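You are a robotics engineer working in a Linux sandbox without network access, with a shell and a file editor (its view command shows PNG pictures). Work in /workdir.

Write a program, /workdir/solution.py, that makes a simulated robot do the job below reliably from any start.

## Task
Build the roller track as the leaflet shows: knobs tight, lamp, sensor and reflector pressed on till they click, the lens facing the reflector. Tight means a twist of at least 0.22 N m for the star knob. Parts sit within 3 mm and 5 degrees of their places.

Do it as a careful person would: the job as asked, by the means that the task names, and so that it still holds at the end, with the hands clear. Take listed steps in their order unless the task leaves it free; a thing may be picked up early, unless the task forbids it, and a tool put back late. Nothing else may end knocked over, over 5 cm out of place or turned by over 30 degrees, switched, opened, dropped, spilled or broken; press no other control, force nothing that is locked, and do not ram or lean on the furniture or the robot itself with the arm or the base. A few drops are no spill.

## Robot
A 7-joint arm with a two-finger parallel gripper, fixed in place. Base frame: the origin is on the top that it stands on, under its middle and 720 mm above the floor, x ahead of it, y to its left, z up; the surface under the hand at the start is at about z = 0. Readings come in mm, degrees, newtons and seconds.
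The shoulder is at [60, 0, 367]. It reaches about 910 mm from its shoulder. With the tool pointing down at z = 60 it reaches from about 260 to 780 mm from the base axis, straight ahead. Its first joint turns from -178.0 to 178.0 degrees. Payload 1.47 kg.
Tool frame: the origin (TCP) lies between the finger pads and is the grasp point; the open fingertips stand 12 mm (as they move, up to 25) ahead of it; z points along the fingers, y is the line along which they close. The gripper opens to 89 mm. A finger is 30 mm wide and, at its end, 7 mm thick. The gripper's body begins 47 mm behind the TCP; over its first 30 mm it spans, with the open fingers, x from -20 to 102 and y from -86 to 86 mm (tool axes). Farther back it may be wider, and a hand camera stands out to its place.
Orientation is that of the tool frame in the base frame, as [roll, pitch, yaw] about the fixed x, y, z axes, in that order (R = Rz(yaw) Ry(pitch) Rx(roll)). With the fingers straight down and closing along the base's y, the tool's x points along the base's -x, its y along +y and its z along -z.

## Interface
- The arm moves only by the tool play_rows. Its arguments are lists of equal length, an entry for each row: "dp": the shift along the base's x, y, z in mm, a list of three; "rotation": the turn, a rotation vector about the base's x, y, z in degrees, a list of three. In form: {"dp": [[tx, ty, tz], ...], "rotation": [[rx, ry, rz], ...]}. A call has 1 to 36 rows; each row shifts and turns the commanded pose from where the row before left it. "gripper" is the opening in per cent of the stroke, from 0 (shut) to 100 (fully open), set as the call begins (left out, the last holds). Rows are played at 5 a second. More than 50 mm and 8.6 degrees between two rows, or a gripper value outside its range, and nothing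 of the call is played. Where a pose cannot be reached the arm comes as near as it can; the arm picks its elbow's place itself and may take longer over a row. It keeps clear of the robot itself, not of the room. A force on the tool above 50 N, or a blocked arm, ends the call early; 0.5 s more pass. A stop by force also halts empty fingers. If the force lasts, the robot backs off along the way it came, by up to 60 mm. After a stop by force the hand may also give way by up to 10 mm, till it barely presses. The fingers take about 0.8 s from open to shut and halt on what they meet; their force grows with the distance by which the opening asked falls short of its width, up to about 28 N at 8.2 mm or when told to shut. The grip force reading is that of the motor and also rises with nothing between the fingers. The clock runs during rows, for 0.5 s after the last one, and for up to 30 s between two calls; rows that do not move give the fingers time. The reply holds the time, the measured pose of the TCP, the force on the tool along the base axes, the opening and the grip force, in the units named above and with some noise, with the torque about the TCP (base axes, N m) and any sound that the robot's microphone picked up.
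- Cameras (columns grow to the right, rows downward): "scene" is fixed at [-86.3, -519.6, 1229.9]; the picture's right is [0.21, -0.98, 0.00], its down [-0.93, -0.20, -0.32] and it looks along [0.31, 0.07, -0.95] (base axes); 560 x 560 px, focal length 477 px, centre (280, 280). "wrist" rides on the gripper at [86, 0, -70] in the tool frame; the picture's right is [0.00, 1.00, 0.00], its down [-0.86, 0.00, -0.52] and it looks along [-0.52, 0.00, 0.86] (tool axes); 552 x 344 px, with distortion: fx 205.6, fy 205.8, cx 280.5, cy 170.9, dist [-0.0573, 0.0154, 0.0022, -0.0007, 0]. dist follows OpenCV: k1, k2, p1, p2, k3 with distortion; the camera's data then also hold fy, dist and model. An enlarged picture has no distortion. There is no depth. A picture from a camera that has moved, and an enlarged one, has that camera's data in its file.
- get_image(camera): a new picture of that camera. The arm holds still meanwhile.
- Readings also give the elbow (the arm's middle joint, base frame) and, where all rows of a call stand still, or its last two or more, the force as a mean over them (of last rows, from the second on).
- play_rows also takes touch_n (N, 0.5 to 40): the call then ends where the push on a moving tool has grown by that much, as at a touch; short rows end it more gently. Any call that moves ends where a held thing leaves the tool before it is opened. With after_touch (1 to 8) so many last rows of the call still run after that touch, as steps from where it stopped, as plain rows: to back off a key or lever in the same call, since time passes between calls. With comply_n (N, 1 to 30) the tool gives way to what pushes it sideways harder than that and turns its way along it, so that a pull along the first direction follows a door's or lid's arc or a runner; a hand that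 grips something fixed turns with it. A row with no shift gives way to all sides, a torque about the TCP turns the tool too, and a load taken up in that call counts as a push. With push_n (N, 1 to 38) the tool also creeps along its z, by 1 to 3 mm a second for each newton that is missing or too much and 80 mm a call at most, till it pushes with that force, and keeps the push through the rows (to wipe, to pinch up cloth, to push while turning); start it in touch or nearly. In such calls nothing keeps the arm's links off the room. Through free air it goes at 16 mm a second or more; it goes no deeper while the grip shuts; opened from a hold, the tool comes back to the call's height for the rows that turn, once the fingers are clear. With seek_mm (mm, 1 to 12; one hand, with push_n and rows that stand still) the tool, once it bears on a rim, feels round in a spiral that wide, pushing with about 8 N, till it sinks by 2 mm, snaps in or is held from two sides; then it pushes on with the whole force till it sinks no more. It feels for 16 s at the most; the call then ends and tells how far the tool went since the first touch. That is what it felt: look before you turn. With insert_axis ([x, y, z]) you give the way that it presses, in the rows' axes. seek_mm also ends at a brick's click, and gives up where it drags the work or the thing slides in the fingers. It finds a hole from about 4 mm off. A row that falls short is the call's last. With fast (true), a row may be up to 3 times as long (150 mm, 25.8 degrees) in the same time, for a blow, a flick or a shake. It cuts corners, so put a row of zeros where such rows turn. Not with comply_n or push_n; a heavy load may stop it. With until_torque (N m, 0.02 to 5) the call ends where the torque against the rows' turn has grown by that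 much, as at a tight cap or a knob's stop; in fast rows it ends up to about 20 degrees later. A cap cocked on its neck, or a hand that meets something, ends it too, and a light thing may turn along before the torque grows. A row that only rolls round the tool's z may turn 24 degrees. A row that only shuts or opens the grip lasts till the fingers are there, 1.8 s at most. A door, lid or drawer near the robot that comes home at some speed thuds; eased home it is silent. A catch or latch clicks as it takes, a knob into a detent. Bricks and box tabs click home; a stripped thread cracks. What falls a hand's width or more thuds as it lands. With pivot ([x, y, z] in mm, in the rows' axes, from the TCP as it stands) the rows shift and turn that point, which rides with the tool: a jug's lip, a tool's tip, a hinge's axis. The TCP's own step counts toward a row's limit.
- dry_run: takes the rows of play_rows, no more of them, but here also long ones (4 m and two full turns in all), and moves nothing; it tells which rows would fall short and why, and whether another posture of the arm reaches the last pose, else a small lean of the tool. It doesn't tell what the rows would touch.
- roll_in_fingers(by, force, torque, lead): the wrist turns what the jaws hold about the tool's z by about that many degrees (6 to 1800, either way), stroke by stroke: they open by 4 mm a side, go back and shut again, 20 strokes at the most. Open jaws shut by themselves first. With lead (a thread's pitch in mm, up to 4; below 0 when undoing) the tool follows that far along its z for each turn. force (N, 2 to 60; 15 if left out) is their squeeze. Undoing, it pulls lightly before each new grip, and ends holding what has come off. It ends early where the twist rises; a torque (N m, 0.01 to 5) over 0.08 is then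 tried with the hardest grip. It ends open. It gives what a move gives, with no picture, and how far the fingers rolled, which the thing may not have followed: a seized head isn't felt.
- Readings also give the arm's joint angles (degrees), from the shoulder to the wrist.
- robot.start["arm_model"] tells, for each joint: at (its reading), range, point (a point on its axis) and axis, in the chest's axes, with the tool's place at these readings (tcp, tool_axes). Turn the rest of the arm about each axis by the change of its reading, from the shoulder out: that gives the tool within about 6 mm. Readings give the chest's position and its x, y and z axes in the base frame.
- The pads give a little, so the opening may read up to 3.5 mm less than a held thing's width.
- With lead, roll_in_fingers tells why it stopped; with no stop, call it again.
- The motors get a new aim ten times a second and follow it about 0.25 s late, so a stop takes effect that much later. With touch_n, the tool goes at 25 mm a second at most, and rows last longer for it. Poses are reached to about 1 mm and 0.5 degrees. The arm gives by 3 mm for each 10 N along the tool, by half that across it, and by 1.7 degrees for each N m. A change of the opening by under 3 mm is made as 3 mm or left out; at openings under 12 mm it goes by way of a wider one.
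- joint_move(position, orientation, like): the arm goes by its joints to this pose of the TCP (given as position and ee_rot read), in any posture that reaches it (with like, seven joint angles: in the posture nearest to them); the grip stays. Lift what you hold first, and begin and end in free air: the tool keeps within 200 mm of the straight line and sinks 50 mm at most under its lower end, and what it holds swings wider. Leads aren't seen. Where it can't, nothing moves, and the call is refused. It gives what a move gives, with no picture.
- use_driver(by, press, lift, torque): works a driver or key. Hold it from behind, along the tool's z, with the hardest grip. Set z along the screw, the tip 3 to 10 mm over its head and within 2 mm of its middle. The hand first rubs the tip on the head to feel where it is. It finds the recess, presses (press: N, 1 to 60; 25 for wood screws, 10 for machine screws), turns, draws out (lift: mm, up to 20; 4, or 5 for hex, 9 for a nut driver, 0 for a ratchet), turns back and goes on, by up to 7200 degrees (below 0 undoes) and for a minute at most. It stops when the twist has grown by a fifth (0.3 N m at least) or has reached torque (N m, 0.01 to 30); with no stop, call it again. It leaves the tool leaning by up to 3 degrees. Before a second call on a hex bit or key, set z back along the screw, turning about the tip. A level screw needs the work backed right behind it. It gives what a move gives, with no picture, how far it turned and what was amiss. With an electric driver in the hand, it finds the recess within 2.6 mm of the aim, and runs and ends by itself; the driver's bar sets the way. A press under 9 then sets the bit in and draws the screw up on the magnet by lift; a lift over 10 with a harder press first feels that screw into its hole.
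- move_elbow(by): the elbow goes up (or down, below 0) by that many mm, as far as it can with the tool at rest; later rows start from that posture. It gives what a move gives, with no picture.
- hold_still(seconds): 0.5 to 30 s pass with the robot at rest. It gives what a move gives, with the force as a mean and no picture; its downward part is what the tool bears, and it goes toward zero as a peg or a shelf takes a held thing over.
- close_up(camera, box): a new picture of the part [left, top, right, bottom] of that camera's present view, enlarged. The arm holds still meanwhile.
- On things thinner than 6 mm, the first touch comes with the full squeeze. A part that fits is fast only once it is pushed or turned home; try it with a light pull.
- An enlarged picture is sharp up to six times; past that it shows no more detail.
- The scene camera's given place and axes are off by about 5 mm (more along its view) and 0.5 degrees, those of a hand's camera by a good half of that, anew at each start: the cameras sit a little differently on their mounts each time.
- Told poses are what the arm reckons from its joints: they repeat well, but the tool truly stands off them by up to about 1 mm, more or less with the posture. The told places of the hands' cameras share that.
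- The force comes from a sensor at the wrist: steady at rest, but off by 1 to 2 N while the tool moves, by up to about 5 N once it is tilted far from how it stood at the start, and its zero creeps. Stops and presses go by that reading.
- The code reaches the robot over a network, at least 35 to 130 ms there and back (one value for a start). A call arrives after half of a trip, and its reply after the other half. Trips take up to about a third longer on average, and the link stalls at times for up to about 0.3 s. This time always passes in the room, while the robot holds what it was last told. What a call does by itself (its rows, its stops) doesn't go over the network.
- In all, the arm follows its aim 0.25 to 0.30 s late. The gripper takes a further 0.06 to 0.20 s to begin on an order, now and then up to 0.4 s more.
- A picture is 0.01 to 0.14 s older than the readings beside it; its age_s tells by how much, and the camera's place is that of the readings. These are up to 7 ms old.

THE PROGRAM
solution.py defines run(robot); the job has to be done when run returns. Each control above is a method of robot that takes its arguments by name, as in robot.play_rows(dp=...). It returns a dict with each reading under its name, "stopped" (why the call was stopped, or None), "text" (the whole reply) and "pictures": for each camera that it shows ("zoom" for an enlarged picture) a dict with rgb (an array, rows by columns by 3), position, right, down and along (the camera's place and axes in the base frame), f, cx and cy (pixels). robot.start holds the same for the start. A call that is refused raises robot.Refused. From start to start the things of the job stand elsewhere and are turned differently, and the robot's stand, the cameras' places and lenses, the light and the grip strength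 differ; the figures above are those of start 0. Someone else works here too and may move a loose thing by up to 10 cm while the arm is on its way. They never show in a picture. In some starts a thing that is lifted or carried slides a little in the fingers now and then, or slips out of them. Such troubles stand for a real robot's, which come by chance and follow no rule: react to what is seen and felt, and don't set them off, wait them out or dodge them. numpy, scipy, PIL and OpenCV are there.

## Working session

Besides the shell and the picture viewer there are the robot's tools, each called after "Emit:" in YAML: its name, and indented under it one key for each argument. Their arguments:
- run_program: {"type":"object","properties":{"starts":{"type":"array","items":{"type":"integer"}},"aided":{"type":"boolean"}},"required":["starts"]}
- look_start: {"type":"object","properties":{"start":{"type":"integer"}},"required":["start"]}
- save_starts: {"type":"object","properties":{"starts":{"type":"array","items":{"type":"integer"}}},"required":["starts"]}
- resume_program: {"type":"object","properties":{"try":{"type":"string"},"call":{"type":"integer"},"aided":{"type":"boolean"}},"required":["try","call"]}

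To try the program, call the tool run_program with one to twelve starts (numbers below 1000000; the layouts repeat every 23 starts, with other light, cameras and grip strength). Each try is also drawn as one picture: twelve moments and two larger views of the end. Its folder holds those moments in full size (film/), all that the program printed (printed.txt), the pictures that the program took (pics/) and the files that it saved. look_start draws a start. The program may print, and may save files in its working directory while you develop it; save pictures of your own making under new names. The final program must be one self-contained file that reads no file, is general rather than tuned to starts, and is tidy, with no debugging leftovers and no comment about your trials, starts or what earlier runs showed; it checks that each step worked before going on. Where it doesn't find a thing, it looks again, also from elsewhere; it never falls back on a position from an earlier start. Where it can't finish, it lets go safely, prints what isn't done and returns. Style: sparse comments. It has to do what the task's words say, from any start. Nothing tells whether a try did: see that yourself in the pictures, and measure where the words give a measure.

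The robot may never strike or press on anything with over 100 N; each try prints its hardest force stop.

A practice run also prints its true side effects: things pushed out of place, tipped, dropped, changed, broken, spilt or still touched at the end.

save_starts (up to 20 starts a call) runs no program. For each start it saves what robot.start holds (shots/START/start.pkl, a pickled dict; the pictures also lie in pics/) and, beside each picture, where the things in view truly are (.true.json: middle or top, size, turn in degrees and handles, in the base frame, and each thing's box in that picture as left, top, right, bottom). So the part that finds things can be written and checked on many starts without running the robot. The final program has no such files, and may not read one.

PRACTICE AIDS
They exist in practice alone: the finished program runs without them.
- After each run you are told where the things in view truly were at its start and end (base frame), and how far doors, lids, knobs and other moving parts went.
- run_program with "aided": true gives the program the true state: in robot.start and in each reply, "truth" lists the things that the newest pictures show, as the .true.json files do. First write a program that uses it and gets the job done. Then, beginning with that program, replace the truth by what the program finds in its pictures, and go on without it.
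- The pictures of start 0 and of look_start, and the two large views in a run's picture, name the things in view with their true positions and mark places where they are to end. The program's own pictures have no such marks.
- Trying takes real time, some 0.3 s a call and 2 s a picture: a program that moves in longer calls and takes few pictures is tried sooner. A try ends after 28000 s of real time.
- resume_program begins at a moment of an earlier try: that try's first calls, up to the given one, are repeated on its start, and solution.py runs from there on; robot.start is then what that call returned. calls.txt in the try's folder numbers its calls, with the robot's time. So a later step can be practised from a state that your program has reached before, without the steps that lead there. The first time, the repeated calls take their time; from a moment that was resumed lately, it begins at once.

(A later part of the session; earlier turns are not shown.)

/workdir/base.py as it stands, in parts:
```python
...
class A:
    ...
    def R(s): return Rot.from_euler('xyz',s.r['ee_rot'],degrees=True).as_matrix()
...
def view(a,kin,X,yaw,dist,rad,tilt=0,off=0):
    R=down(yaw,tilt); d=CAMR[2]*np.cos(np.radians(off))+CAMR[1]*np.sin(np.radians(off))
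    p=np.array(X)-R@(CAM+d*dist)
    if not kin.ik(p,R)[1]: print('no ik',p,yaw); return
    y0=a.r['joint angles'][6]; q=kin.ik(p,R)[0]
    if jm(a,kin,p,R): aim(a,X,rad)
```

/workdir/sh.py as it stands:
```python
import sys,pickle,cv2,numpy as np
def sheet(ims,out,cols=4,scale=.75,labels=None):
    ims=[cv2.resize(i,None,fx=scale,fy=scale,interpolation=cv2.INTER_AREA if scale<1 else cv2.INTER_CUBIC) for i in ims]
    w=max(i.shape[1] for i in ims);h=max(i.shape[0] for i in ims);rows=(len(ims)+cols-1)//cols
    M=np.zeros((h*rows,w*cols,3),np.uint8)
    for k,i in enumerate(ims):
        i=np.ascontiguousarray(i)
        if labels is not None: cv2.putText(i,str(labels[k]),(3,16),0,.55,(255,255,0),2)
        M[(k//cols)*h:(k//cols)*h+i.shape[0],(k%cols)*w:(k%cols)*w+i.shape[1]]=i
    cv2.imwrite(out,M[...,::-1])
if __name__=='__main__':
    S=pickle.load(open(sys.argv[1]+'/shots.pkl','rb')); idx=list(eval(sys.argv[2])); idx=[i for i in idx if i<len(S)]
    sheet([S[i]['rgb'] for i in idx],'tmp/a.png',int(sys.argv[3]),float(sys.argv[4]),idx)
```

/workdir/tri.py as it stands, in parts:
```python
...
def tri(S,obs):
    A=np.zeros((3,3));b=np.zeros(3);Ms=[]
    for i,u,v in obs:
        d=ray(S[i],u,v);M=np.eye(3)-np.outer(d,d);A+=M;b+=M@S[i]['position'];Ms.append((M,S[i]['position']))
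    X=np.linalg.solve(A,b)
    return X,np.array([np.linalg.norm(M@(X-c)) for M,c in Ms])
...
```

View /workdir/tmp/a.png

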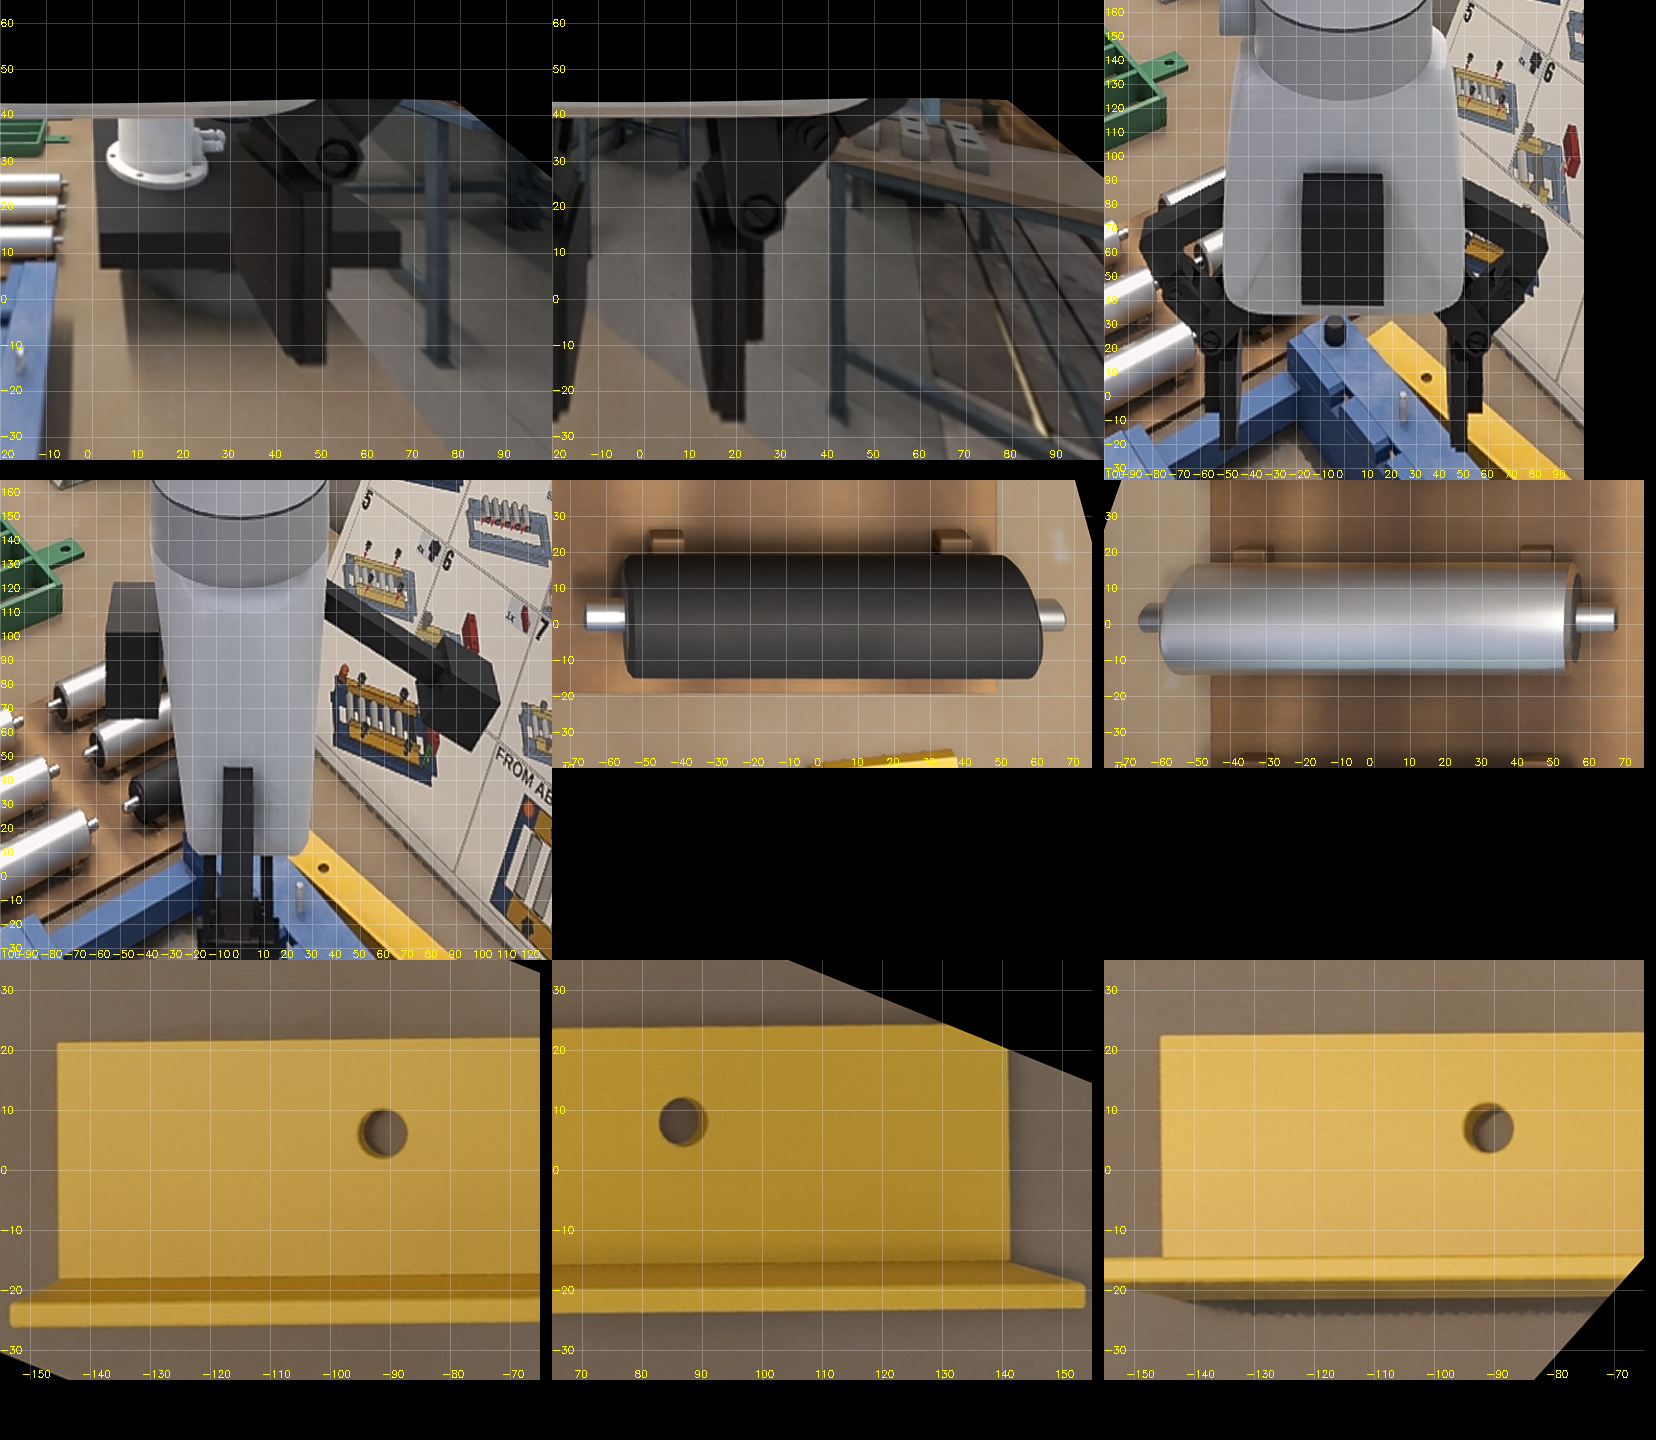

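```bash
mkdir -p /workdir/src; cd /workdir; cat > src/a_geo.py <<'EOF'
"""Builds the roller track: finds the parts with the hand camera and fits them in the leaflet's order."""
import itertools

import cv2
import numpy as np
from scipy.spatial import ConvexHull
from scipy.spatial.transform import Rotation

X, Y, Z = np.eye(3)


# ---------------------------------------------------------------- geometry (mm, degrees)

def turn(axis, degrees):
    x, y, z = axis
    c, s = np.cos(np.radians(degrees)), np.sin(np.radians(degrees))
    k = 1 - c
    return np.array([[c + x * x * k, x * y * k - z * s, x * z * k + y * s],
                     [y * x * k + z * s, c + y * y * k, y * z * k - x * s],
                     [z * x * k - y * s, z * y * k + x * s, c + z * z * k]])


def pose(p=(0, 0, 0), R=None):
    T = np.eye(4)
    T[:3, 3] = p
    if R is not None:
        T[:3, :3] = R
    return T


def flat(x, y, z=0.0, yaw=0.0):
    return pose((x, y, z), turn(Z, yaw))


def twist(v):
    return pose(v[:3], Rotation.from_rotvec(v[3:], degrees=True).as_matrix())


def rotvec(R):
    return Rotation.from_matrix(R[:3, :3]).as_rotvec(degrees=True)


def untwist(T):
    return np.r_[T[:3, 3], rotvec(T)]


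def inv(T):
    return pose(-T[:3, :3].T @ T[:3, 3], T[:3, :3].T)


def put(T, points):
    return np.asarray(points, float) @ T[:3, :3].T + T[:3, 3]


def shifted(T, by):
    return pose(T[:3, 3] + by, T[:3, :3])


def norm(v):
    return np.linalg.norm(v, axis=-1)


def unit(v):
    v = np.asarray(v, float)
    return v / (norm(v)[..., None] + 1e-12)


def wrap(degrees, period=360):
    return (degrees + period / 2) % period - period / 2


def heading(v):
    return np.degrees(np.arctan2(v[1], v[0]))


def angle(a, b):
    return np.degrees(np.arccos(np.clip(unit(a) @ unit(b), -1, 1)))


class Solid:
    """A convex piece of a thing, with its colour's name."""

    def __init__(self, points, tone=None, creases=True):
        hull = ConvexHull(points)
        self.tone = tone
        self.vertices = hull.points[hull.vertices]
        self.planes, face = np.unique(np.round(hull.equations, 6), axis=0, return_inverse=True)
        self.centre = (self.vertices.min(0) + self.vertices.max(0)) / 2
        self.radius = norm(self.vertices - self.centre).max()
        rows = [(*np.delete(hull.simplices[i], k), face[i], face[j])
                for i, near in enumerate(hull.neighbors) for k, j in enumerate(near)
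                if j > i and face[i] != face[j]]
        a, b, left, right = np.array(rows).T
        self.ends = np.stack([hull.points[a], hull.points[b]], 1)
        self.sides = np.stack([self.planes[left], self.planes[right]], 1)
        self.sharp = (np.sum(self.sides[:, 0, :3] * self.sides[:, 1, :3], 1) < 0.85) & creases

    def entry(self, eye, rays):
        """The multiple of each ray at which it enters the solid; infinite where it misses."""
        result = np.full(len(rays), np.inf)
        to_centre = self.centre - eye
        near = to_centre @ to_centre - (rays @ to_centre) ** 2 / np.sum(rays * rays, 1) < self.radius ** 2
        if near.any():
            slope = rays[near] @ self.planes[:, :3].T
            t = -(self.planes[:, :3] @ eye + self.planes[:, 3]) / np.where(slope == 0, 1e-12, slope)
            first = np.where(slope < 0, t, -np.inf).max(1)
            last = np.where(slope >= 0, t, np.inf).min(1)
            result[near] = np.where((first < last) & (last > 0), first, np.inf)
        return result


def corners(x, y, z):
    return np.array(list(itertools.product(x, y, z)), float)


def box(x, y, z, tone=None, bevel=0.0):
    if not bevel:
        return Solid(corners(x, y, z), tone)
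    full = np.array([x, y, z], float)
    inset = full + [bevel, -bevel]
    return Solid(np.vstack([corners(*np.where(np.arange(3)[:, None] == k, full, inset)) for k in range(3)]),
                 tone, creases=False)


def lathe(profile, tone=None, at=(0, 0, 0), axis=2, sides=24, creases=True):
    t = np.arange(sides) * 2 * np.pi / sides
    points = np.vstack([np.c_[r * np.cos(t), r * np.sin(t), np.full(sides, h)] for r, h in profile])
    return Solid(np.roll(points, axis + 1, 1) + at, tone, creases)


class Shape:
    """Solids, and rims of holes as (centre, radius) in faces that look up."""

    def __init__(self, solids, holes=()):
        self.solids, self.holes = solids, holes
        self.vertices = np.vstack([s.vertices for s in solids])
        self.centre = (self.vertices.min(0) + self.vertices.max(0)) / 2
        self.radius = norm(self.vertices - self.centre).max()

    def entry(self, eye, rays):
        return np.min([s.entry(eye, rays) for s in self.solids], 0)

    def outline(self, eye, spacing):
        """Points on the edges seen from eye: place, direction, outward side, length, tone, and whether on the contour."""
        rows = []
        for s in self.solids:
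            front = s.sides[..., :3] @ eye + s.sides[..., 3] > 0
            keep = (front[:, 0] != front[:, 1]) | (front.all(1) & s.sharp)
            rows.append((s.ends[keep], s.sides[keep, :, :3].sum(1), ~front[keep].all(1), np.full(keep.sum(), s.tone, object)))
        for centre, radius in self.holes:
            t = np.arange(13) * np.pi / 6
            ring = centre + radius * 1.035 * np.c_[np.cos(t), np.sin(t), 0 * t]
            rows.append((np.stack([ring[:-1], ring[1:]], 1), np.tile(Z, (12, 1)), np.zeros(12, bool), np.full(12, None)))
        ends, out, rim, tone = (np.concatenate(c) for c in zip(*rows))
        span = ends[:, 1] - ends[:, 0]
        count = np.maximum(1, np.round(norm(span) / spacing)).astype(int)
        k = np.repeat(np.arange(len(ends)), count)
        share = (np.arange(len(k)) - np.repeat(np.cumsum(count) - count, count) + 0.5) / count[k]
        points = ends[k, 0] + span[k] * share[:, None]
        side = unit(np.cross(span[k], points - eye))
        side *= np.where(np.sum(side * out[k], 1) < 0, -1, 1)[:, None]
        rays = points + 0.15 * np.where(rim[k, None], side, unit(out[k])) - eye
        hit = self.entry(eye, rays)
        seen = hit > 1 - 0.6 / norm(rays)
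        return tuple(a[seen] for a in (points, unit(span[k]), side, norm(span[k]) / count[k], tone[k], np.isinf(hit)))
EOF
cat > src/c_view.py <<'EOF'
# ---------------------------------------------------------------- pictures and pose fitting

class View:
    """An undistorted picture with its camera; mount is the correction to the camera's told place."""

    def __init__(self, picture, mount=None, tool=None, width=None):
        self.rgb = picture["rgb"]
        self.f = picture["f"]
        self.middle = np.array([picture["cx"], picture["cy"]]) - 0.5
        self.size = np.array(self.rgb.shape[1::-1])
        u, _, vt = np.linalg.svd(np.array([picture[k] for k in ("right", "down", "along")], float).T)
        self.told = pose(picture["position"], u @ vt)
        self.mount = np.eye(4) if mount is None else mount
        self.tool, self.width = tool, width
        self.colour = None

    @property
    def T(self):
        return self.told @ self.mount

    @property
    def eye(self):
        return self.T[:3, 3]

    def project(self, points):
        c = put(inv(self.T), points)
        return self.middle + self.f * c[..., :2] / np.maximum(c[..., 2:], 1e-3)

    def rays(self, pixels):
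        xy = (np.asarray(pixels, float) - self.middle) / self.f
        return np.concatenate([xy, np.ones_like(xy[..., :1])], -1) @ self.T[:3, :3].T

    def on_level(self, pixels, z):
        rays = self.rays(pixels)
        return self.eye + rays * ((z - self.eye[2]) / np.minimum(rays[..., 2:], -1e-3))

    def inside(self, pixels, margin=0):
        return np.all((pixels >= margin) & (pixels <= self.size - 1 - margin), -1)

    def hidden(self, points, blockers):
        result = np.zeros(len(points), bool)
        if self.tool is not None:
            blockers = [*blockers, (finger_shape(self.width), self.tool)]
        for shape, T in blockers:
            eye = put(inv(T), self.eye)
            rays = put(inv(T), points) - eye
            result |= shape.entry(eye, rays) < 1 - 1.5 / norm(rays)
        return result

    def sample(self, pixels):
        """Brightness and two colour differences, all as logarithms."""
        if self.colour is None:
            r, g, b = np.moveaxis(np.log(cv2.GaussianBlur(self.rgb.astype("f4"), (0, 0), 0.8) + 10), 2, 0)
            self.colour = np.dstack([(r + g + b) / 3, r - g, b - g])
        p = pixels.astype("f4")
        return cv2.remap(self.colour, p[..., 0], p[..., 1], cv2.INTER_LINEAR, borderMode=cv2.BORDER_REPLICATE)


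class Edges:
    """For points on a shape's edges: the edges that a picture shows near them, as offsets along the normal."""

    def __init__(self, view, shape, T, reach, blockers=(), spacing=7, pick=None):
        self.view = view
        eye = put(inv(T), view.eye)
        depth = max(norm(eye - shape.centre), 60)
        points, along, side, length, tone, contour = shape.outline(eye, spacing * depth / view.f)
        world = put(T, points)
        keep = view.inside(view.project(world), 3) & (put(inv(view.T), world)[:, 2] > 30)
        if pick is not None:
            keep &= pick(points, tone, contour)
        keep[keep] = ~view.hidden(world[keep], blockers)
        self.count = int(keep.sum())
        if self.count < 6:
            self.count = 0
            return
        self.points, self.tone, self.contour, world = points[keep], tone[keep], contour[keep], world[keep]
        self.start = view.project(world)
        tangent = view.project(world + 0.1 * along[keep] @ T[:3, :3].T) - self.start
        self.weight = np.minimum(norm(tangent) * 10 * length[keep] / spacing, 1.5)
        tangent = unit(tangent)
        self.normal = tangent[:, ::-1] * [1, -1]
        outward = view.project(world + 0.1 * side[keep] @ T[:3, :3].T) - self.start
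        self.normal *= np.where(np.sum(self.normal * outward, 1) < 0, -1, 1)[:, None]
        self.scale = view.f / put(inv(view.T), world)[:, 2]
        half = int(np.clip(reach * np.median(self.scale), 4, 70)) + 3
        steps = np.arange(-half, half + 1.0)
        line = self.start[:, None] + steps[:, None] * self.normal[:, None]
        profile = np.mean([view.sample(line + k * tangent[:, None]) for k in (-2, 0, 2)], 0)
        change = norm((profile[:, 2:] - profile[:, :-2]) * [1, 1.5, 1.5])
        before, here, after = change[:, :-2], change[:, 1:-1], change[:, 2:]
        strength = here ** 2 / (here ** 2 + 0.07 ** 2) * ((here >= before) & (here > after))
        strength *= view.inside(line[:, 2:-2], 1) * self.likeness(profile)
        offset = steps[2:-2] + 0.5 * (before - after) / np.minimum(before - 2 * here + after, -1e-6)
        best = np.argsort(-strength, 1)[:, :6]
        self.strength = np.take_along_axis(strength, best, 1)
        self.offset = np.where(self.strength > 0, np.take_along_axis(offset, best, 1), 0)

    def likeness(self, profile):
        """On the contour, favours steps from the thing's own colour to another."""
        result = np.full((self.count, profile.shape[1] - 4), 0.6)
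        for tone in set(self.tone[self.contour]) & set(TONES):
            rows = self.contour & (self.tone == tone)
            own = np.pad(TONES[tone](*np.moveaxis(profile[rows] - self.view.table, -1, 0)), ((0, 0), (1, 1)), "edge")
            result[rows] = 0.1 + 0.9 * own[:, :-6] * (1 - 0.75 * own[:, 6:])
        return result

    def moved(self, T):
        return np.sum((self.view.project(put(T, self.points)) - self.start) * self.normal, 1)

    def pull(self, T, blur):
        """How far each point is from its likeliest edge (px), and how sure that is."""
        gap = self.offset - self.moved(T)[:, None]
        sigma = np.maximum(blur * self.scale, 0.9)
        odds = self.strength * np.exp(-0.5 * (gap / sigma[:, None]) ** 2)
        total = odds.sum(1)
        return (odds * gap).sum(1) / (total + 1e-9), total / (total + 0.15) * self.weight, sigma

    def support(self, T, within=0.5):
        gap = np.abs(self.offset - self.moved(T)[:, None])
        near = (gap < np.maximum(within * self.scale, 1.2)[:, None]) & (self.strength > 0.12)
        return np.sum(near.any(1) * self.weight), self.weight.sum()


def refine(edges_of, pose_of, x, spread, reach, rounds=3):
    """Fits the parameters x, each held to zero by its spread; pose_of(x) gives the pose and sets any camera correction."""
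    x, spread = np.array(x, float), np.array(spread, float)
    free = np.flatnonzero(spread > 0)
    blurs = np.geomspace(reach / 2, 0.25, rounds * 4).reshape(rounds, 4)
    sets, H = [], np.diag(1 / spread[free] ** 2)
    for row in blurs:
        sets = [e for e in edges_of(pose_of(x), max(2.5 * row[0], 1.5)) if e.count]
        if not sets:
            break
        for blur in row:
            T = pose_of(x)
            gap, sure, sigma = (np.concatenate(c) for c in zip(*[e.pull(T, blur) for e in sets]))
            base = np.concatenate([e.moved(T) for e in sets])
            J = np.empty((len(base), len(free)))
            for column, k in enumerate(free):
                T = pose_of(x + 0.01 * (np.arange(len(x)) == k))
                J[:, column] = (np.concatenate([e.moved(T) for e in sets]) - base) / 0.01
            weighted = J.T * (sure / sigma ** 2)
            H = weighted @ J + np.diag(1 / spread[free] ** 2)
            x[free] += np.linalg.solve(H, weighted @ gap - x[free] / spread[free] ** 2)
    T = pose_of(x)
    found, total = np.sum([e.support(T) for e in sets] + [(0, 1e-6)], 0)
    return x, found / total, total


def fit(views, shape, T, spread, reach, blockers=(), about=None, rounds=3):
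    """Refines a pose. The spreads are along and about the axes of the pose 'about' (default: level, at the shape's middle)."""
    about = pose(put(T, shape.centre)) if about is None else about
    rest = inv(about) @ T

    def pose_of(x):
        return about @ twist(x) @ rest

    def edges_of(now, within):
        return [Edges(v, shape, now, within, blockers) for v in views]

    x, quality, amount = refine(edges_of, pose_of, np.zeros(6), spread, reach, rounds)
    return pose_of(x), quality, amount
EOF
cat > dev.py <<'EOF'
import glob,pickle,numpy as np,cv2
from sh import sheet
np.set_printoptions(precision=2,suppress=True,linewidth=170)
def source(): return '\n\n'.join(open(f).read() for f in sorted(glob.glob('/workdir/src/*.py')))
def load(r): return pickle.load(open(glob.glob(f'/workdir/runs/{r}*/shots.pkl')[0],'rb'))
for f in sorted(glob.glob('/workdir/src/*.py')): exec(compile(open(f).read(),f,'exec'))
def draw(v,items,k=1,blockers=()):
    im=cv2.resize(v.rgb,None,fx=k,fy=k,interpolation=cv2.INTER_CUBIC).copy()
    for shape,T in items:
        eye=put(inv(T),v.eye); P,_,_,_,_,con=shape.outline(eye,5*norm(eye-shape.centre)/v.f/k); P=put(T,P)
        ok=~v.hidden(P,blockers)&(put(inv(v.T),P)[:,2]>20); uv=(v.project(P[ok])+.5)*k-.5
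        for (a,b),c in zip(uv,con[ok]):
            if 0<=a<im.shape[1] and 0<=b<im.shape[0]: cv2.circle(im,(int(a*16),int(b*16)),12,(0,255,0) if c else (255,0,255),-1,cv2.LINE_AA,4)
    return im
EOF
cat > m1.py <<'EOF'
from dev import *
import dev
dev.TONES={}
dev.finger_shape=lambda w: Shape([box((-17,17),(s*w/2-1,s*w/2+1) if 0 else sorted((s*(w/2-1),s*(w/2+13))),(-60,15)) for s in (1,-1)])
S=load('005')
V=[View(p,None,pose(p['tcp'],p['R']),89) for p in S[:38] if p['box'] is not None]
names='top u0 u1 vo vi vw pitch studu studv studh pegu pegh socku sockh pinu pinv pinh cu0 slotw slotc slotz l0 l1 lz'.split()
g0=dict(zip(names,[48,-190,214,104,58,70,52,90,86,16,168,14,-171,12,200,32,25,186,5,3,38,-182,-162,22]))
def frame(g):
    t=g['top'];L=[]
    for s in (1,-1):
        L.append(box((g['u0'],g['u1']),sorted((s*g['vw'],s*g['vo'])),(t-4,t),'blue'))
        L.append(box((g['u0'],g['u1']),sorted((s*g['vi'],s*g['vw'])),(0,g['slotz']),'blue'))
        c=[(k-2.5)*g['pitch'] for k in range(6)]
        for a,b in zip([g['u0']+1]+[x+g['slotw'] for x in c],[x-g['slotw'] for x in c]+[g['u1']-1]):
            ys=sorted((s*g['vi'],s*g['vw']))
            L.append(Solid(np.vstack([corners((a,b),ys,(g['slotz'],t-4)),corners((a+g['slotc'],b-g['slotc']),ys,(t,))]),'blue'))
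        for e in (1,-1): L.append(lathe([(3,0),(3,g['studh']-1.5),(2,g['studh'])],'steel',(e*g['studu'],s*g['studv'],t),sides=16))
        L.append(Solid(np.vstack([corners((-5,5),(-5,5),(0,g['pegh']-3)),corners((-3.3,3.3),(-3.3,3.3),(g['pegh'],))])+[g['pegu'],s*g['studv'],t],'steel'))
        L.append(lathe([(4,0),(4,g['pinh']-4),(2.2,g['pinh'])],'steel',(g['pinu'],s*g['pinv'],t),sides=16))
    L.append(lathe([(8,0),(8,g['sockh']-3),(6,g['sockh'])],'black',(g['socku'],g['studv'],t)))
    L.append(box((g['cu0'],g['u1']),(-g['vi'],g['vi']),(0,t),'blue'))
    L.append(box((g['l0'],g['l1']),(-g['vi'],g['vi']),(0,g['lz']),'blue'))
    return Shape(L)
if __name__=='__main__':
    F=frame(g0); T0=flat(284,-289,0,-90)
    m0=twist(np.array([-1.5,-4.29,1.95,-.15,.23,.14]))
    def pose_of(x):
        for v in V: v.mount=m0@twist(x[6:])
        return T0@twist(x[:6])
    x,q,n=refine(lambda T,r:[Edges(v,F,T,r,spacing=10) for v in V],pose_of,np.zeros(12),[10,10,10,0,0,3,5,5,5,1,1,1],3,4)
    T=pose_of(x); print(x,q,n,untwist(V[0].mount),untwist(T))
    pickle.dump((T,V[0].mount),open('tmp/cal5.pkl','wb'))
    sheet([draw(V[i],[(F,T)],1.5) for i in (1,4,10,14,15,28)],'tmp/a.png',2,1)
EOF
time python3 m1.py
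```

```text
[-0.07 -0.09 -8.48  0.    0.    0.02  0.79 -4.1   7.08  0.15 -0.21 -0.02] 0.8070056916210426 10533.125791832485 [-0.67 -8.37  9.04  0.    0.02  0.12] [ 283.91 -288.93   -8.48    0.      0.    -89.98]
real	0m2.585s
user	0m2.410s
sys	0m0.240s
```

View /workdir/tmp/a.png

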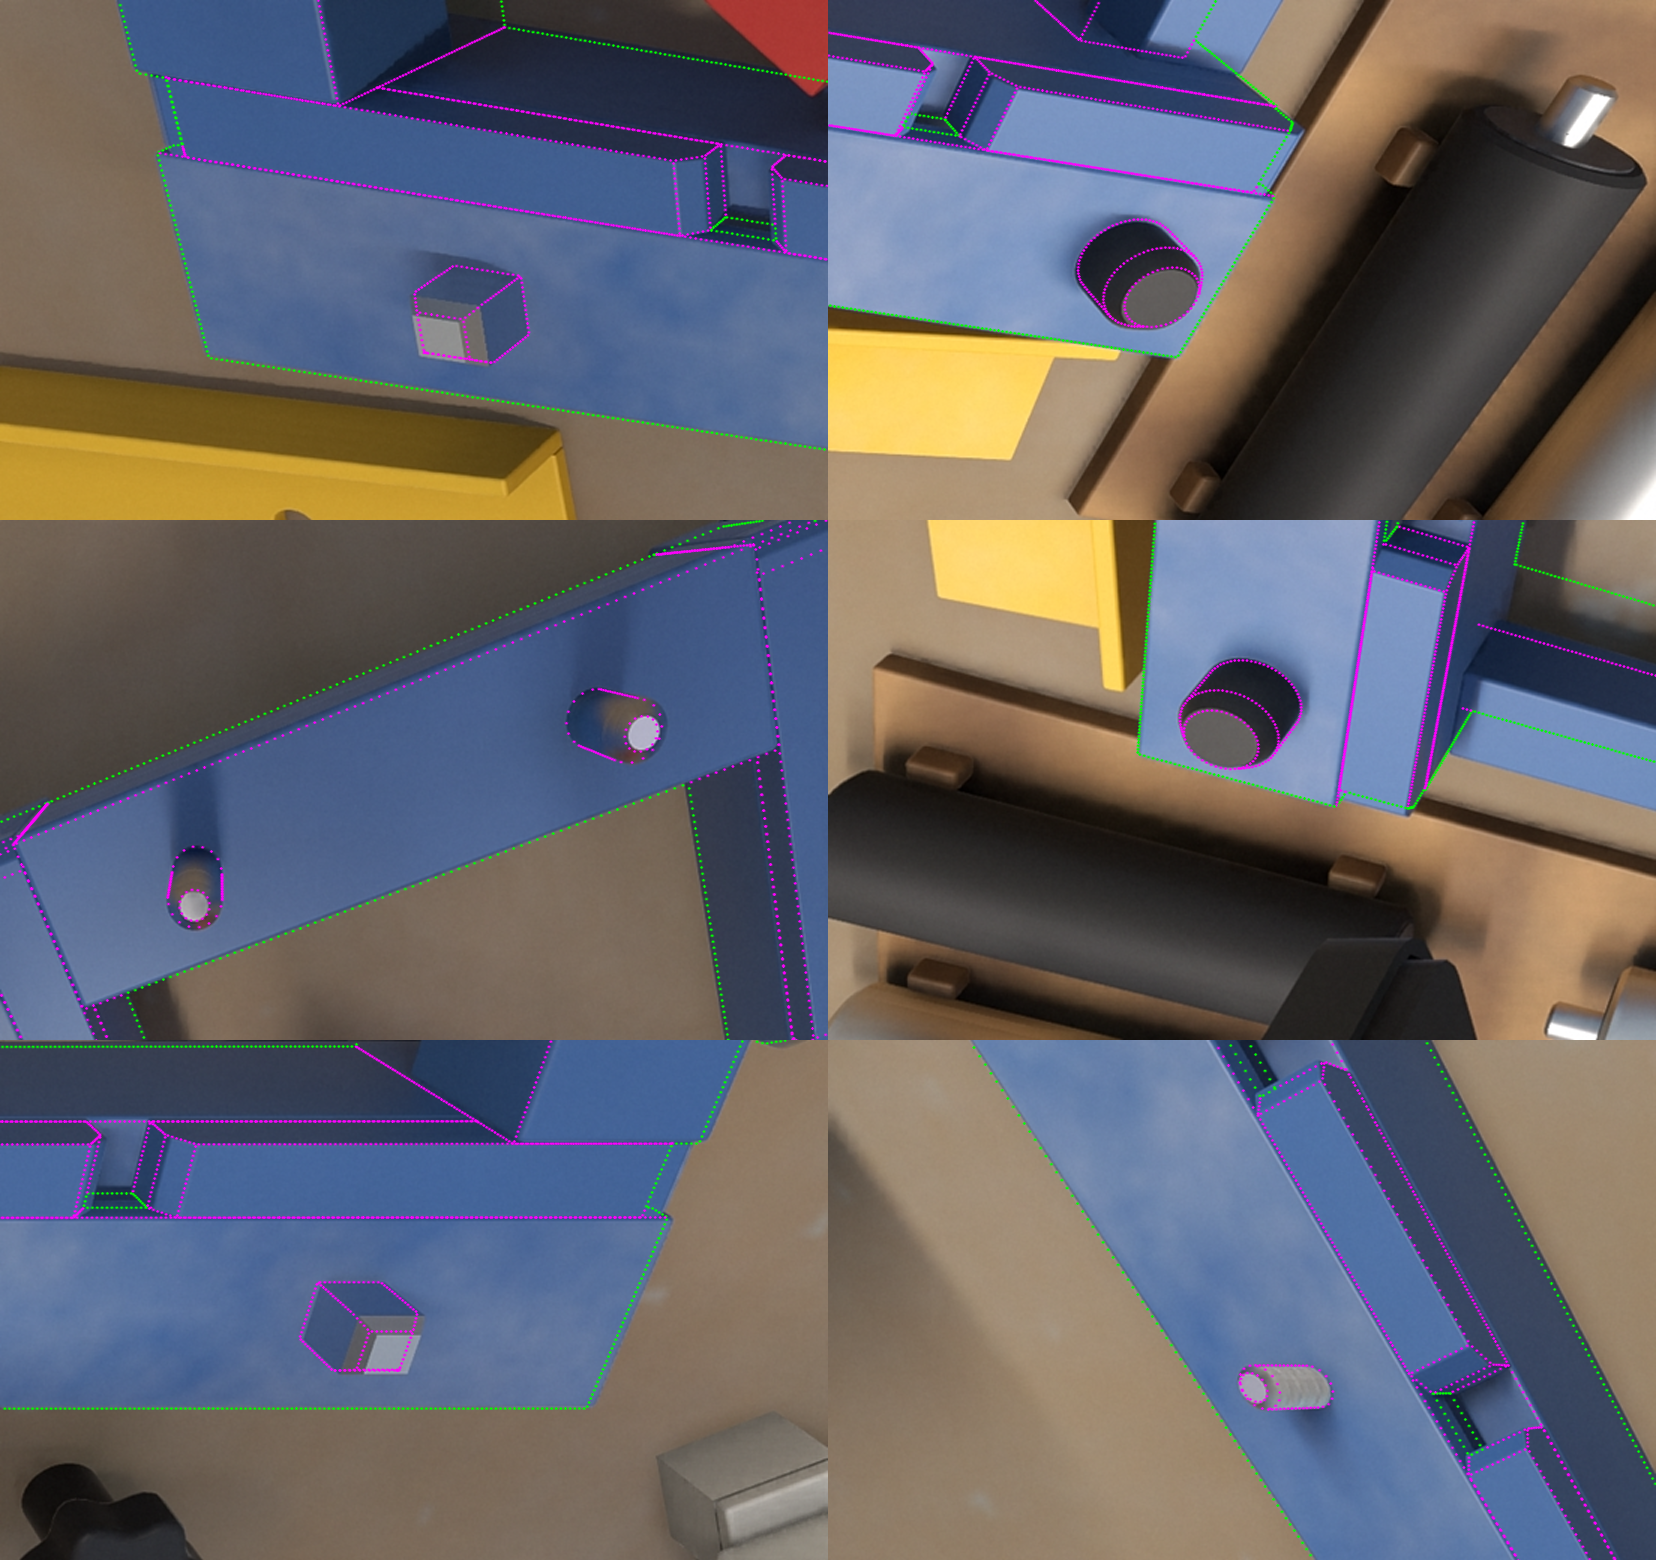

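```bash
cd /workdir; cat > m2.py <<'EOF'
from m1 import *
T0,m0=pickle.load(open('tmp/cal5.pkl','rb'))
T0[2,3]=0; m0=twist(np.array([-.67,-4.0,1.8,0,.02,.12]))
g=dict(g0); g.update(pegu=169,lz=30,l0=-186,l1=-166,u1=215,slotz=39)
def score(F,T,Vs):
    s=0;n=0
    for v in Vs:
        e=Edges(v,F,T,1,spacing=7)
        if e.count: s+=np.sum(e.weight*((e.strength*np.exp(-.5*(e.offset/e.scale[:,None]/.3)**2)).max(1)-.15))
    return s
for it in range(2):
    F=frame(g)
    def pose_of(x):
        for v in V: v.mount=m0@twist(x[6:])
        return T0@twist(x[:6])
    x,q,n=refine(lambda T,r:[Edges(v,F,T,r,spacing=10) for v in V],pose_of,np.zeros(12),[10,10,0,0,0,3,5,5,5,1,1,1],3,3)
    T0=pose_of(x); m0=V[0].mount; print(q,untwist(m0),untwist(T0))
    for v in V:
        T,q,n=fit([v],F,T0,[.4,.4,.4,0,0,0],1.5,rounds=2); v.mount=inv(v.told)@T0@inv(T)@v.T
        if it==1: print(np.round(untwist(T@inv(T0))[:3],1),end='')
    for k in names:
        vals=g[k]+np.array([-2,-1,-.5,0,.5,1,2])*(.2 if k=='pitch' else 2 if k in('l0','l1','lz') else 1 if it==0 else .5)
        sc=np.array([score(frame({**g,k:x}),T0,V) for x in vals]); g[k]=float(vals[sc.argmax()])
        if it==1: print(k,g[k],np.round(sc-sc.max()))
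print(g); F=frame(g)
sheet([draw(V[i],[(F,T0)],1) for i in (1,4,7,14,15,25)],'tmp/a.png',3,1)
pickle.dump((T0,m0),open('tmp/cal5.pkl','wb'))
EOF
time python3 m2.py
```

```text
0.733210161357885 [-0.51 -4.09  1.67 -0.03 -0.01  0.13] [ 283.91 -288.76    0.      0.      0.    -90.  ]
0.8182517764318457 [-0.68 -3.72  1.65  0.03  0.04  0.11] [ 283.85 -288.74    0.      0.      0.    -89.96]
[ 0.1 -0.1  0.1][ 0.3 -0.7 -0.6][-0.6 -0.2  0.8][-0.4 -0.5  1.5][ 0.1 -0.3  0.8][ 0.2 -0.6 -1.1][ 0.4 -0.4  0.7][ 0.3 -0.1  1.1][-0.3 -0.1  0.5][-0.2 -0.   0.6][-0.  -0.2 -0.1][ 0.  -0.1  0.1][-0.1  0.6 -0.2][-0.4 -0.2  1.1][0.  0.1 0.2][ 0.2 -0.8  0.2][0.2 0.1 0.5][ 0.3 -0.1  1.1][-0.2 -0.4 -0.6][ 0.4 -0.3  0.7][ 0.5 -0.4  0.8][ 0.1 -0.1  0.3][ 0.1 -0.1 -0.3][ 0.2  0.4 -0.8][-0.1  1.1 -0.2][-0.   0.  -0.7][-0.4 -0.8 -1.2][ 0.4 -0.4  0.2][ 0.4 -0.3  0.6][-0.1 -1.3 -1.3][-0.1 -1.2 -0.9][-0.2 -0.4 -0.8]top 48.25 [-1639.  -846.  -391.   -64.     0.  -168.  -913.]
u0 -189.75 [-29. -25. -12.  -1.   0. -11. -31.]
u1 214.75 [-125.  -13.    0.  -41. -119. -173. -170.]
vo 104.0 [-693. -289.   -1.    0. -332. -607. -724.]
vi 58.0 [ -739.  -551.  -229.     0.  -199.  -763. -1501.]
vw 70.5 [ -842.  -429.  -441.     0.  -200.  -769. -1217.]
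pitch 52.0 [-149.  -75.  -30.    0.  -21.  -83. -231.]
studu 90.0 [-121.  -65.  -21.    0.  -22.  -64. -123.]
studv 86.25 [-267.  -59.    0.  -54. -162. -252. -322.]
studh 15.75 [-34.  -6.   0.  -7. -21. -37. -63.]
pegu 168.0 [-91. -66. -30.   0.  -4. -33. -75.]
pegh 15.0 [-61. -48. -35. -21.  -8.   0. -22.]
socku -170.25 [-63. -46. -31. -13.   0.  -2. -39.]
sockh 11.75 [-28.  -8.   0.  -1. -10. -21. -34.]
pinu 200.0 [ -91.  -48.  -18.    0.  -16.  -59. -112.]
pinv 32.0 [-152. -103.  -42.    0.  -30.  -86. -138.]
pinh 26.5 [-14.   0.  -2.  -9. -16. -22. -33.]
cu0 186.0 [-178. -110.  -34.    0.  -40.  -79.  -76.]
slotw 4.75 [-130.  -32.    0.  -14. -106. -234. -402.]
slotc 3.0 [-118.  -53.  -18.    0.  -25.  -98. -229.]
slotz 37.75 [-119.  -12.    0.  -36. -104. -183. -353.]
l0 -187.0 [-25. -26. -25.   0. -19. -19. -23.]
l1 -167.0 [-14. -10. -20.   0. -15. -18. -30.]
lz 30.0 [-35. -22. -30.   0. -33. -45. -47.]
{'top': 48.25, 'u0': -189.75, 'u1': 214.75, 'vo': 104.0, 'vi': 58.0, 'vw': 70.5, 'pitch': 52.0, 'studu': 90.0, 'studv': 86.25, 'studh': 15.75, 'pegu': 168.0, 'pegh': 15.0, 'socku': -170.25, 'sockh': 11.75, 'pinu': 200.0, 'pinv': 32.0, 'pinh': 26.5, 'cu0': 186.0, 'slotw': 4.75, 'slotc': 3.0, 'slotz': 37.75, 'l0': -187.0, 'l1': -167.0, 'lz': 30.0}
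real	2m23.304s
user	2m23.222s
sys	0m0.224s
```

View /workdir/tmp/a.png

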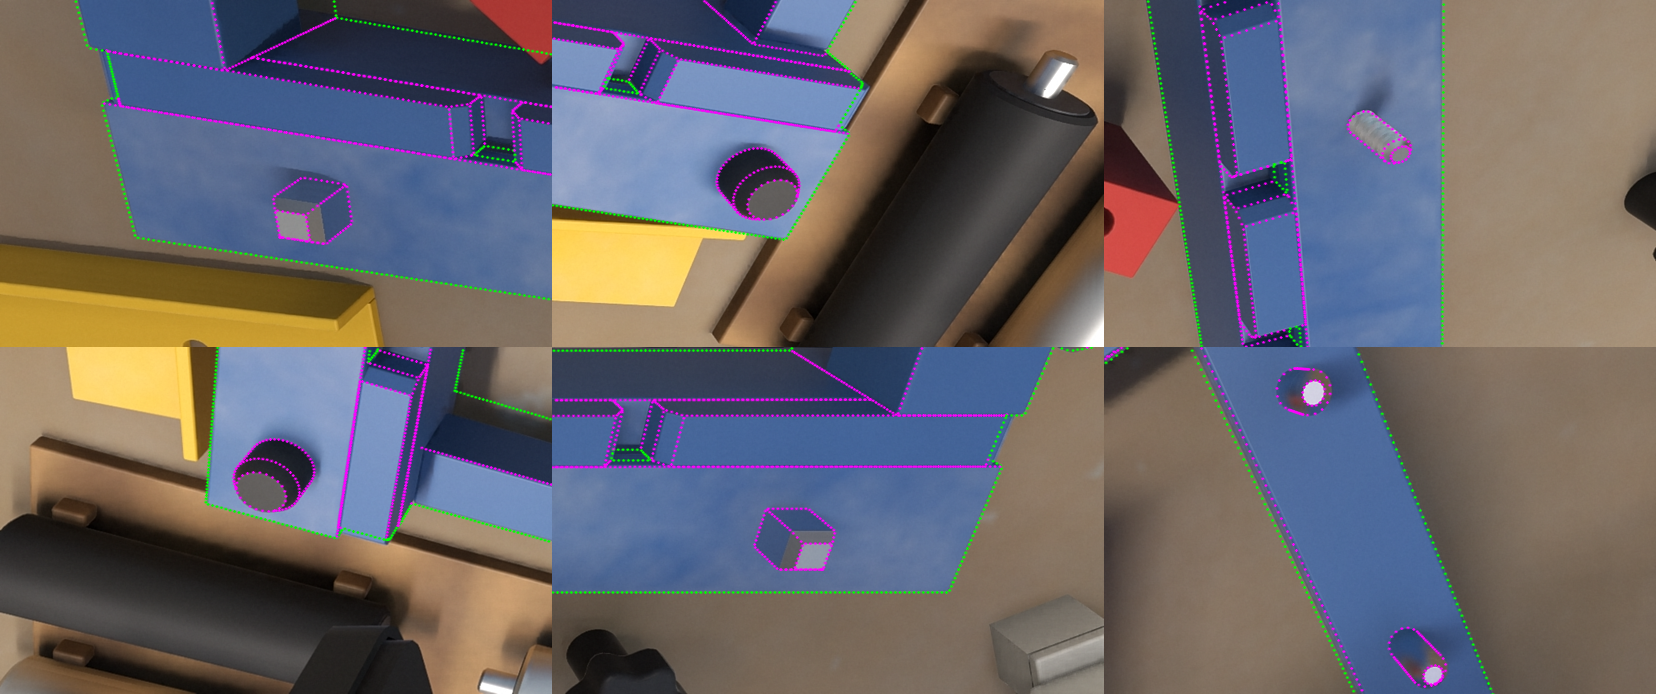

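```bash
cd /workdir; cat > m3.py <<'EOF'
from dev import *
import dev
dev.TONES={}
dev.finger_shape=lambda w: Shape([box((-17,17),sorted((s*(w/2-1),s*(w/2+13))),(-60,15)) for s in (1,-1)])
T0,m0=pickle.load(open('tmp/cal5.pkl','rb'))
S=load('004'); V=[View(p,m0.copy(),pose(p['tcp'],p['R']),89) for p in S]
S=load('005'); V5=[View(p,m0.copy(),pose(p['tcp'],p['R']),89) if 'dist' not in p else None for p in S]
def knob(g):
    L=[lathe([(g['hub'],0),(g['hub'],g['h0'])],'black',creases=False)]
    for k in range(3):
        t=np.radians(np.linspace(-30,30,9)); r=g['rm']+g['ra']*np.cos(6*t); 
        t=np.r_[t,t+np.pi]+k*np.pi/3; r=np.r_[r,r]
        for s in (slice(0,9),slice(9,18)):
            L.append(Solid(np.vstack([np.c_[np.r_[0,(r[s]-b)*np.cos(t[s])],np.r_[0,(r[s]-b)*np.sin(t[s])],np.full(10,h)] for b,h in ((1,g['h0']),(0,g['h0']+1),(0,35-g['b']),(g['b'],35))]),'black',False))
    return Shape(L)
def refl(g):
    a=g['a']
    return Shape([box((-a,a),(-a,a),(0,g['h0']),'white'),box((-a,a),(-a,a),(g['h0'],g['h1']),'white',1),box((-15,15),(-g['t'],g['t']),(g['h2'],54),'white',g['b']),box((-g['w'],g['w']),(0,g['t']+g['e']),(g['r0'],g['r1']),'red')])
def sens(g):
    a=g['a']
    return Shape([box((-a,a),(-a,a),(0,g['h0']),'green'),box((-a,a),(-a,a),(g['h0'],50),'green',g['b']),lathe([(g['lr'],a),(g['lr'],g['l']-1),(g['lr']-1,g['l'])],'black',(0,0,g['lz']),1,creases=False),lathe([(g['pr'],-a),(g['pr'],-g['p'])],'steel',(0,0,g['pz']),1,16)])
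def lamp(g):
    t=np.radians(np.linspace(0,84,7))
    return Shape([lathe([(g['rb'],0),(g['rb'],g['h0'])],'black',creases=False),lathe([(g['r'],g['h0'])]+list(zip(g['r']*np.cos(t),51-g['d']+g['d']*np.sin(t))),'orange',creases=False)])
def rail(g):
    return Shape([box((-145,145),(-22+g['f'],22),(0,g['t']),'yellow'),box((-145,145),(-22,-22+g['f']),(0,22),'yellow')],[(np.array([s*90,g['hy'],g['t']]),g['hr']) for s in (1,-1)])
def stop(g):
    return Shape([box((-50,50),(-12,12),(0,45),'red')],[(np.array([s*32,0,45]),g['hr']) for s in (1,-1)])
def roller(g):
    return Shape([lathe([(15-g['b'],-g['l']),(15,-g['l']+g['b']),(15,g['l']-g['b']),(15-g['b'],g['l'])],'steel',axis=0,sides=32,creases=False),lathe([(g['r'],-67),(g['r'],67)],'steel',axis=0,sides=16,creases=False)])
def score(F,Ts,Vs):
    s=0
    for v,T in zip(Vs,Ts):
        e=Edges(v,F,T,1,spacing=5)
        if e.count: s+=np.sum(e.weight*((e.strength*np.exp(-.5*(e.offset/e.scale[:,None]/.25)**2)).max(1)-.25))
    return s
def tune(fn,g,T,Vs,its=(1,.5,.25)):
    for step in its:
        F=fn(g); T,q,n=fit(Vs,F,T,[5,5,0,0,0,10],4)
        Ts=[fit([v],F,T,[.5,.5,.5,0,0,0],2)[0] for v in Vs]
        for k in g:
            vals=g[k]+np.array([0,-2,-1,1,2])*step; vals=vals[vals>0.01]
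            sc=np.array([score(fn({**g,k:x}),Ts,Vs) for x in vals]); g[k]=float(vals[sc.argmax()])
    print(fn.__name__,g,round(q,2),untwist(T),np.std([t[:3,3] for t in Ts],0))
    return [draw(v,[(fn(g),t)]) for v,t in zip(Vs,Ts)]
if __name__=='__main__':
    ims=[]
    ims+=tune(knob,dict(hub=8,h0=21,rm=15,ra=2,b=1),flat(129,-445,0,37),V[:8])[5:8]
    ims+=tune(refl,dict(a=11,h0=17,h1=22,h2=22,t=4,b=1,w=12,e=.8,r0=26,r1=51),flat(134,-579,0,-62+180),V[8:16])[4:7]
    c=np.array([121,-774,0])+turn(Z,66)@[0,2.5,0]
    ims+=tune(sens,dict(a=11,h0=17,b=1,lr=8,l=21,lz=37,pr=4,p=16,pz=28),flat(*c,66+180),V[16:18])
    ims+=tune(lamp,dict(rb=16,h0=16,r=15,d=15),flat(594,-513,0,0),[V[18],V[20],V[21]])[:1]
    ims+=tune(rail,dict(f=4,t=3,hy=6,hr=4),flat(449,-622,0,-88),[V5[i] for i in (39,40,42,44,45)])[3:4]
    ims+=tune(roller,dict(b=1.5,l=55,r=4),flat(245,33,21,0),[V5[i] for i in (48,53,54)])[1:2]
    S=load('003'); V3=[View(S[i],m0.copy(),pose(S[i]['tcp'],S[i]['R']),89) for i in (1,5,7,9)]
    ims+=tune(stop,dict(hr=4.7),flat(283,-388,0,142),V3)[3:]
    sheet(ims,'tmp/a.png',3,1)
EOF
time python3 m3.py
```

```text
knob {'hub': 8.0, 'h0': 21.75, 'rm': 14.75, 'ra': 2.0, 'b': 2.75} 0.32 [ 130.2  -445.07    0.      0.      0.     37.26] [0.38 0.21 0.55]
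refl {'a': 11.0, 'h0': 16.75, 'h1': 21.0, 'h2': 21.5, 't': 4.0, 'b': 1.0, 'w': 12.0, 'e': 0.8, 'r0': 24.5, 'r1': 50.75} 0.48 [ 134.53 -579.16    0.      0.      0.    118.66] [0.84 0.91 0.82]
sens {'a': 11.0, 'h0': 17.0, 'b': 2.0, 'lr': 6.0, 'l': 18.25, 'lz': 35.5, 'pr': 3.25, 'p': 16.25, 'pz': 28.5} 0.52 [ 122.02 -771.59    0.     -0.     -0.   -114.06] [0.4  0.08 0.8 ]
lamp {'rb': 15.75, 'h0': 17.25, 'r': 15.25, 'd': 15.5} 0.59 [ 594.42 -511.43    0.      0.      0.     23.36] [0.33 0.3  0.35]
rail {'f': 4.0, 't': 3.0, 'hy': 6.0, 'hr': 4.0} 0.73 [ 450.39 -621.37    0.      0.      0.    -87.61] [0.19 0.52 0.95]
roller {'b': 2.5, 'l': 55.0, 'r': 3.75} 0.7 [246.43  35.22  21.     0.     0.     0.15] [0.19 0.26 0.45]
stop {'hr': 4.7} 0.56 [ 284.29 -387.41    0.      0.      0.    142.02] [0.29 0.68 0.85]
real	0m11.168s
user	0m11.148s
sys	0m0.152s
```

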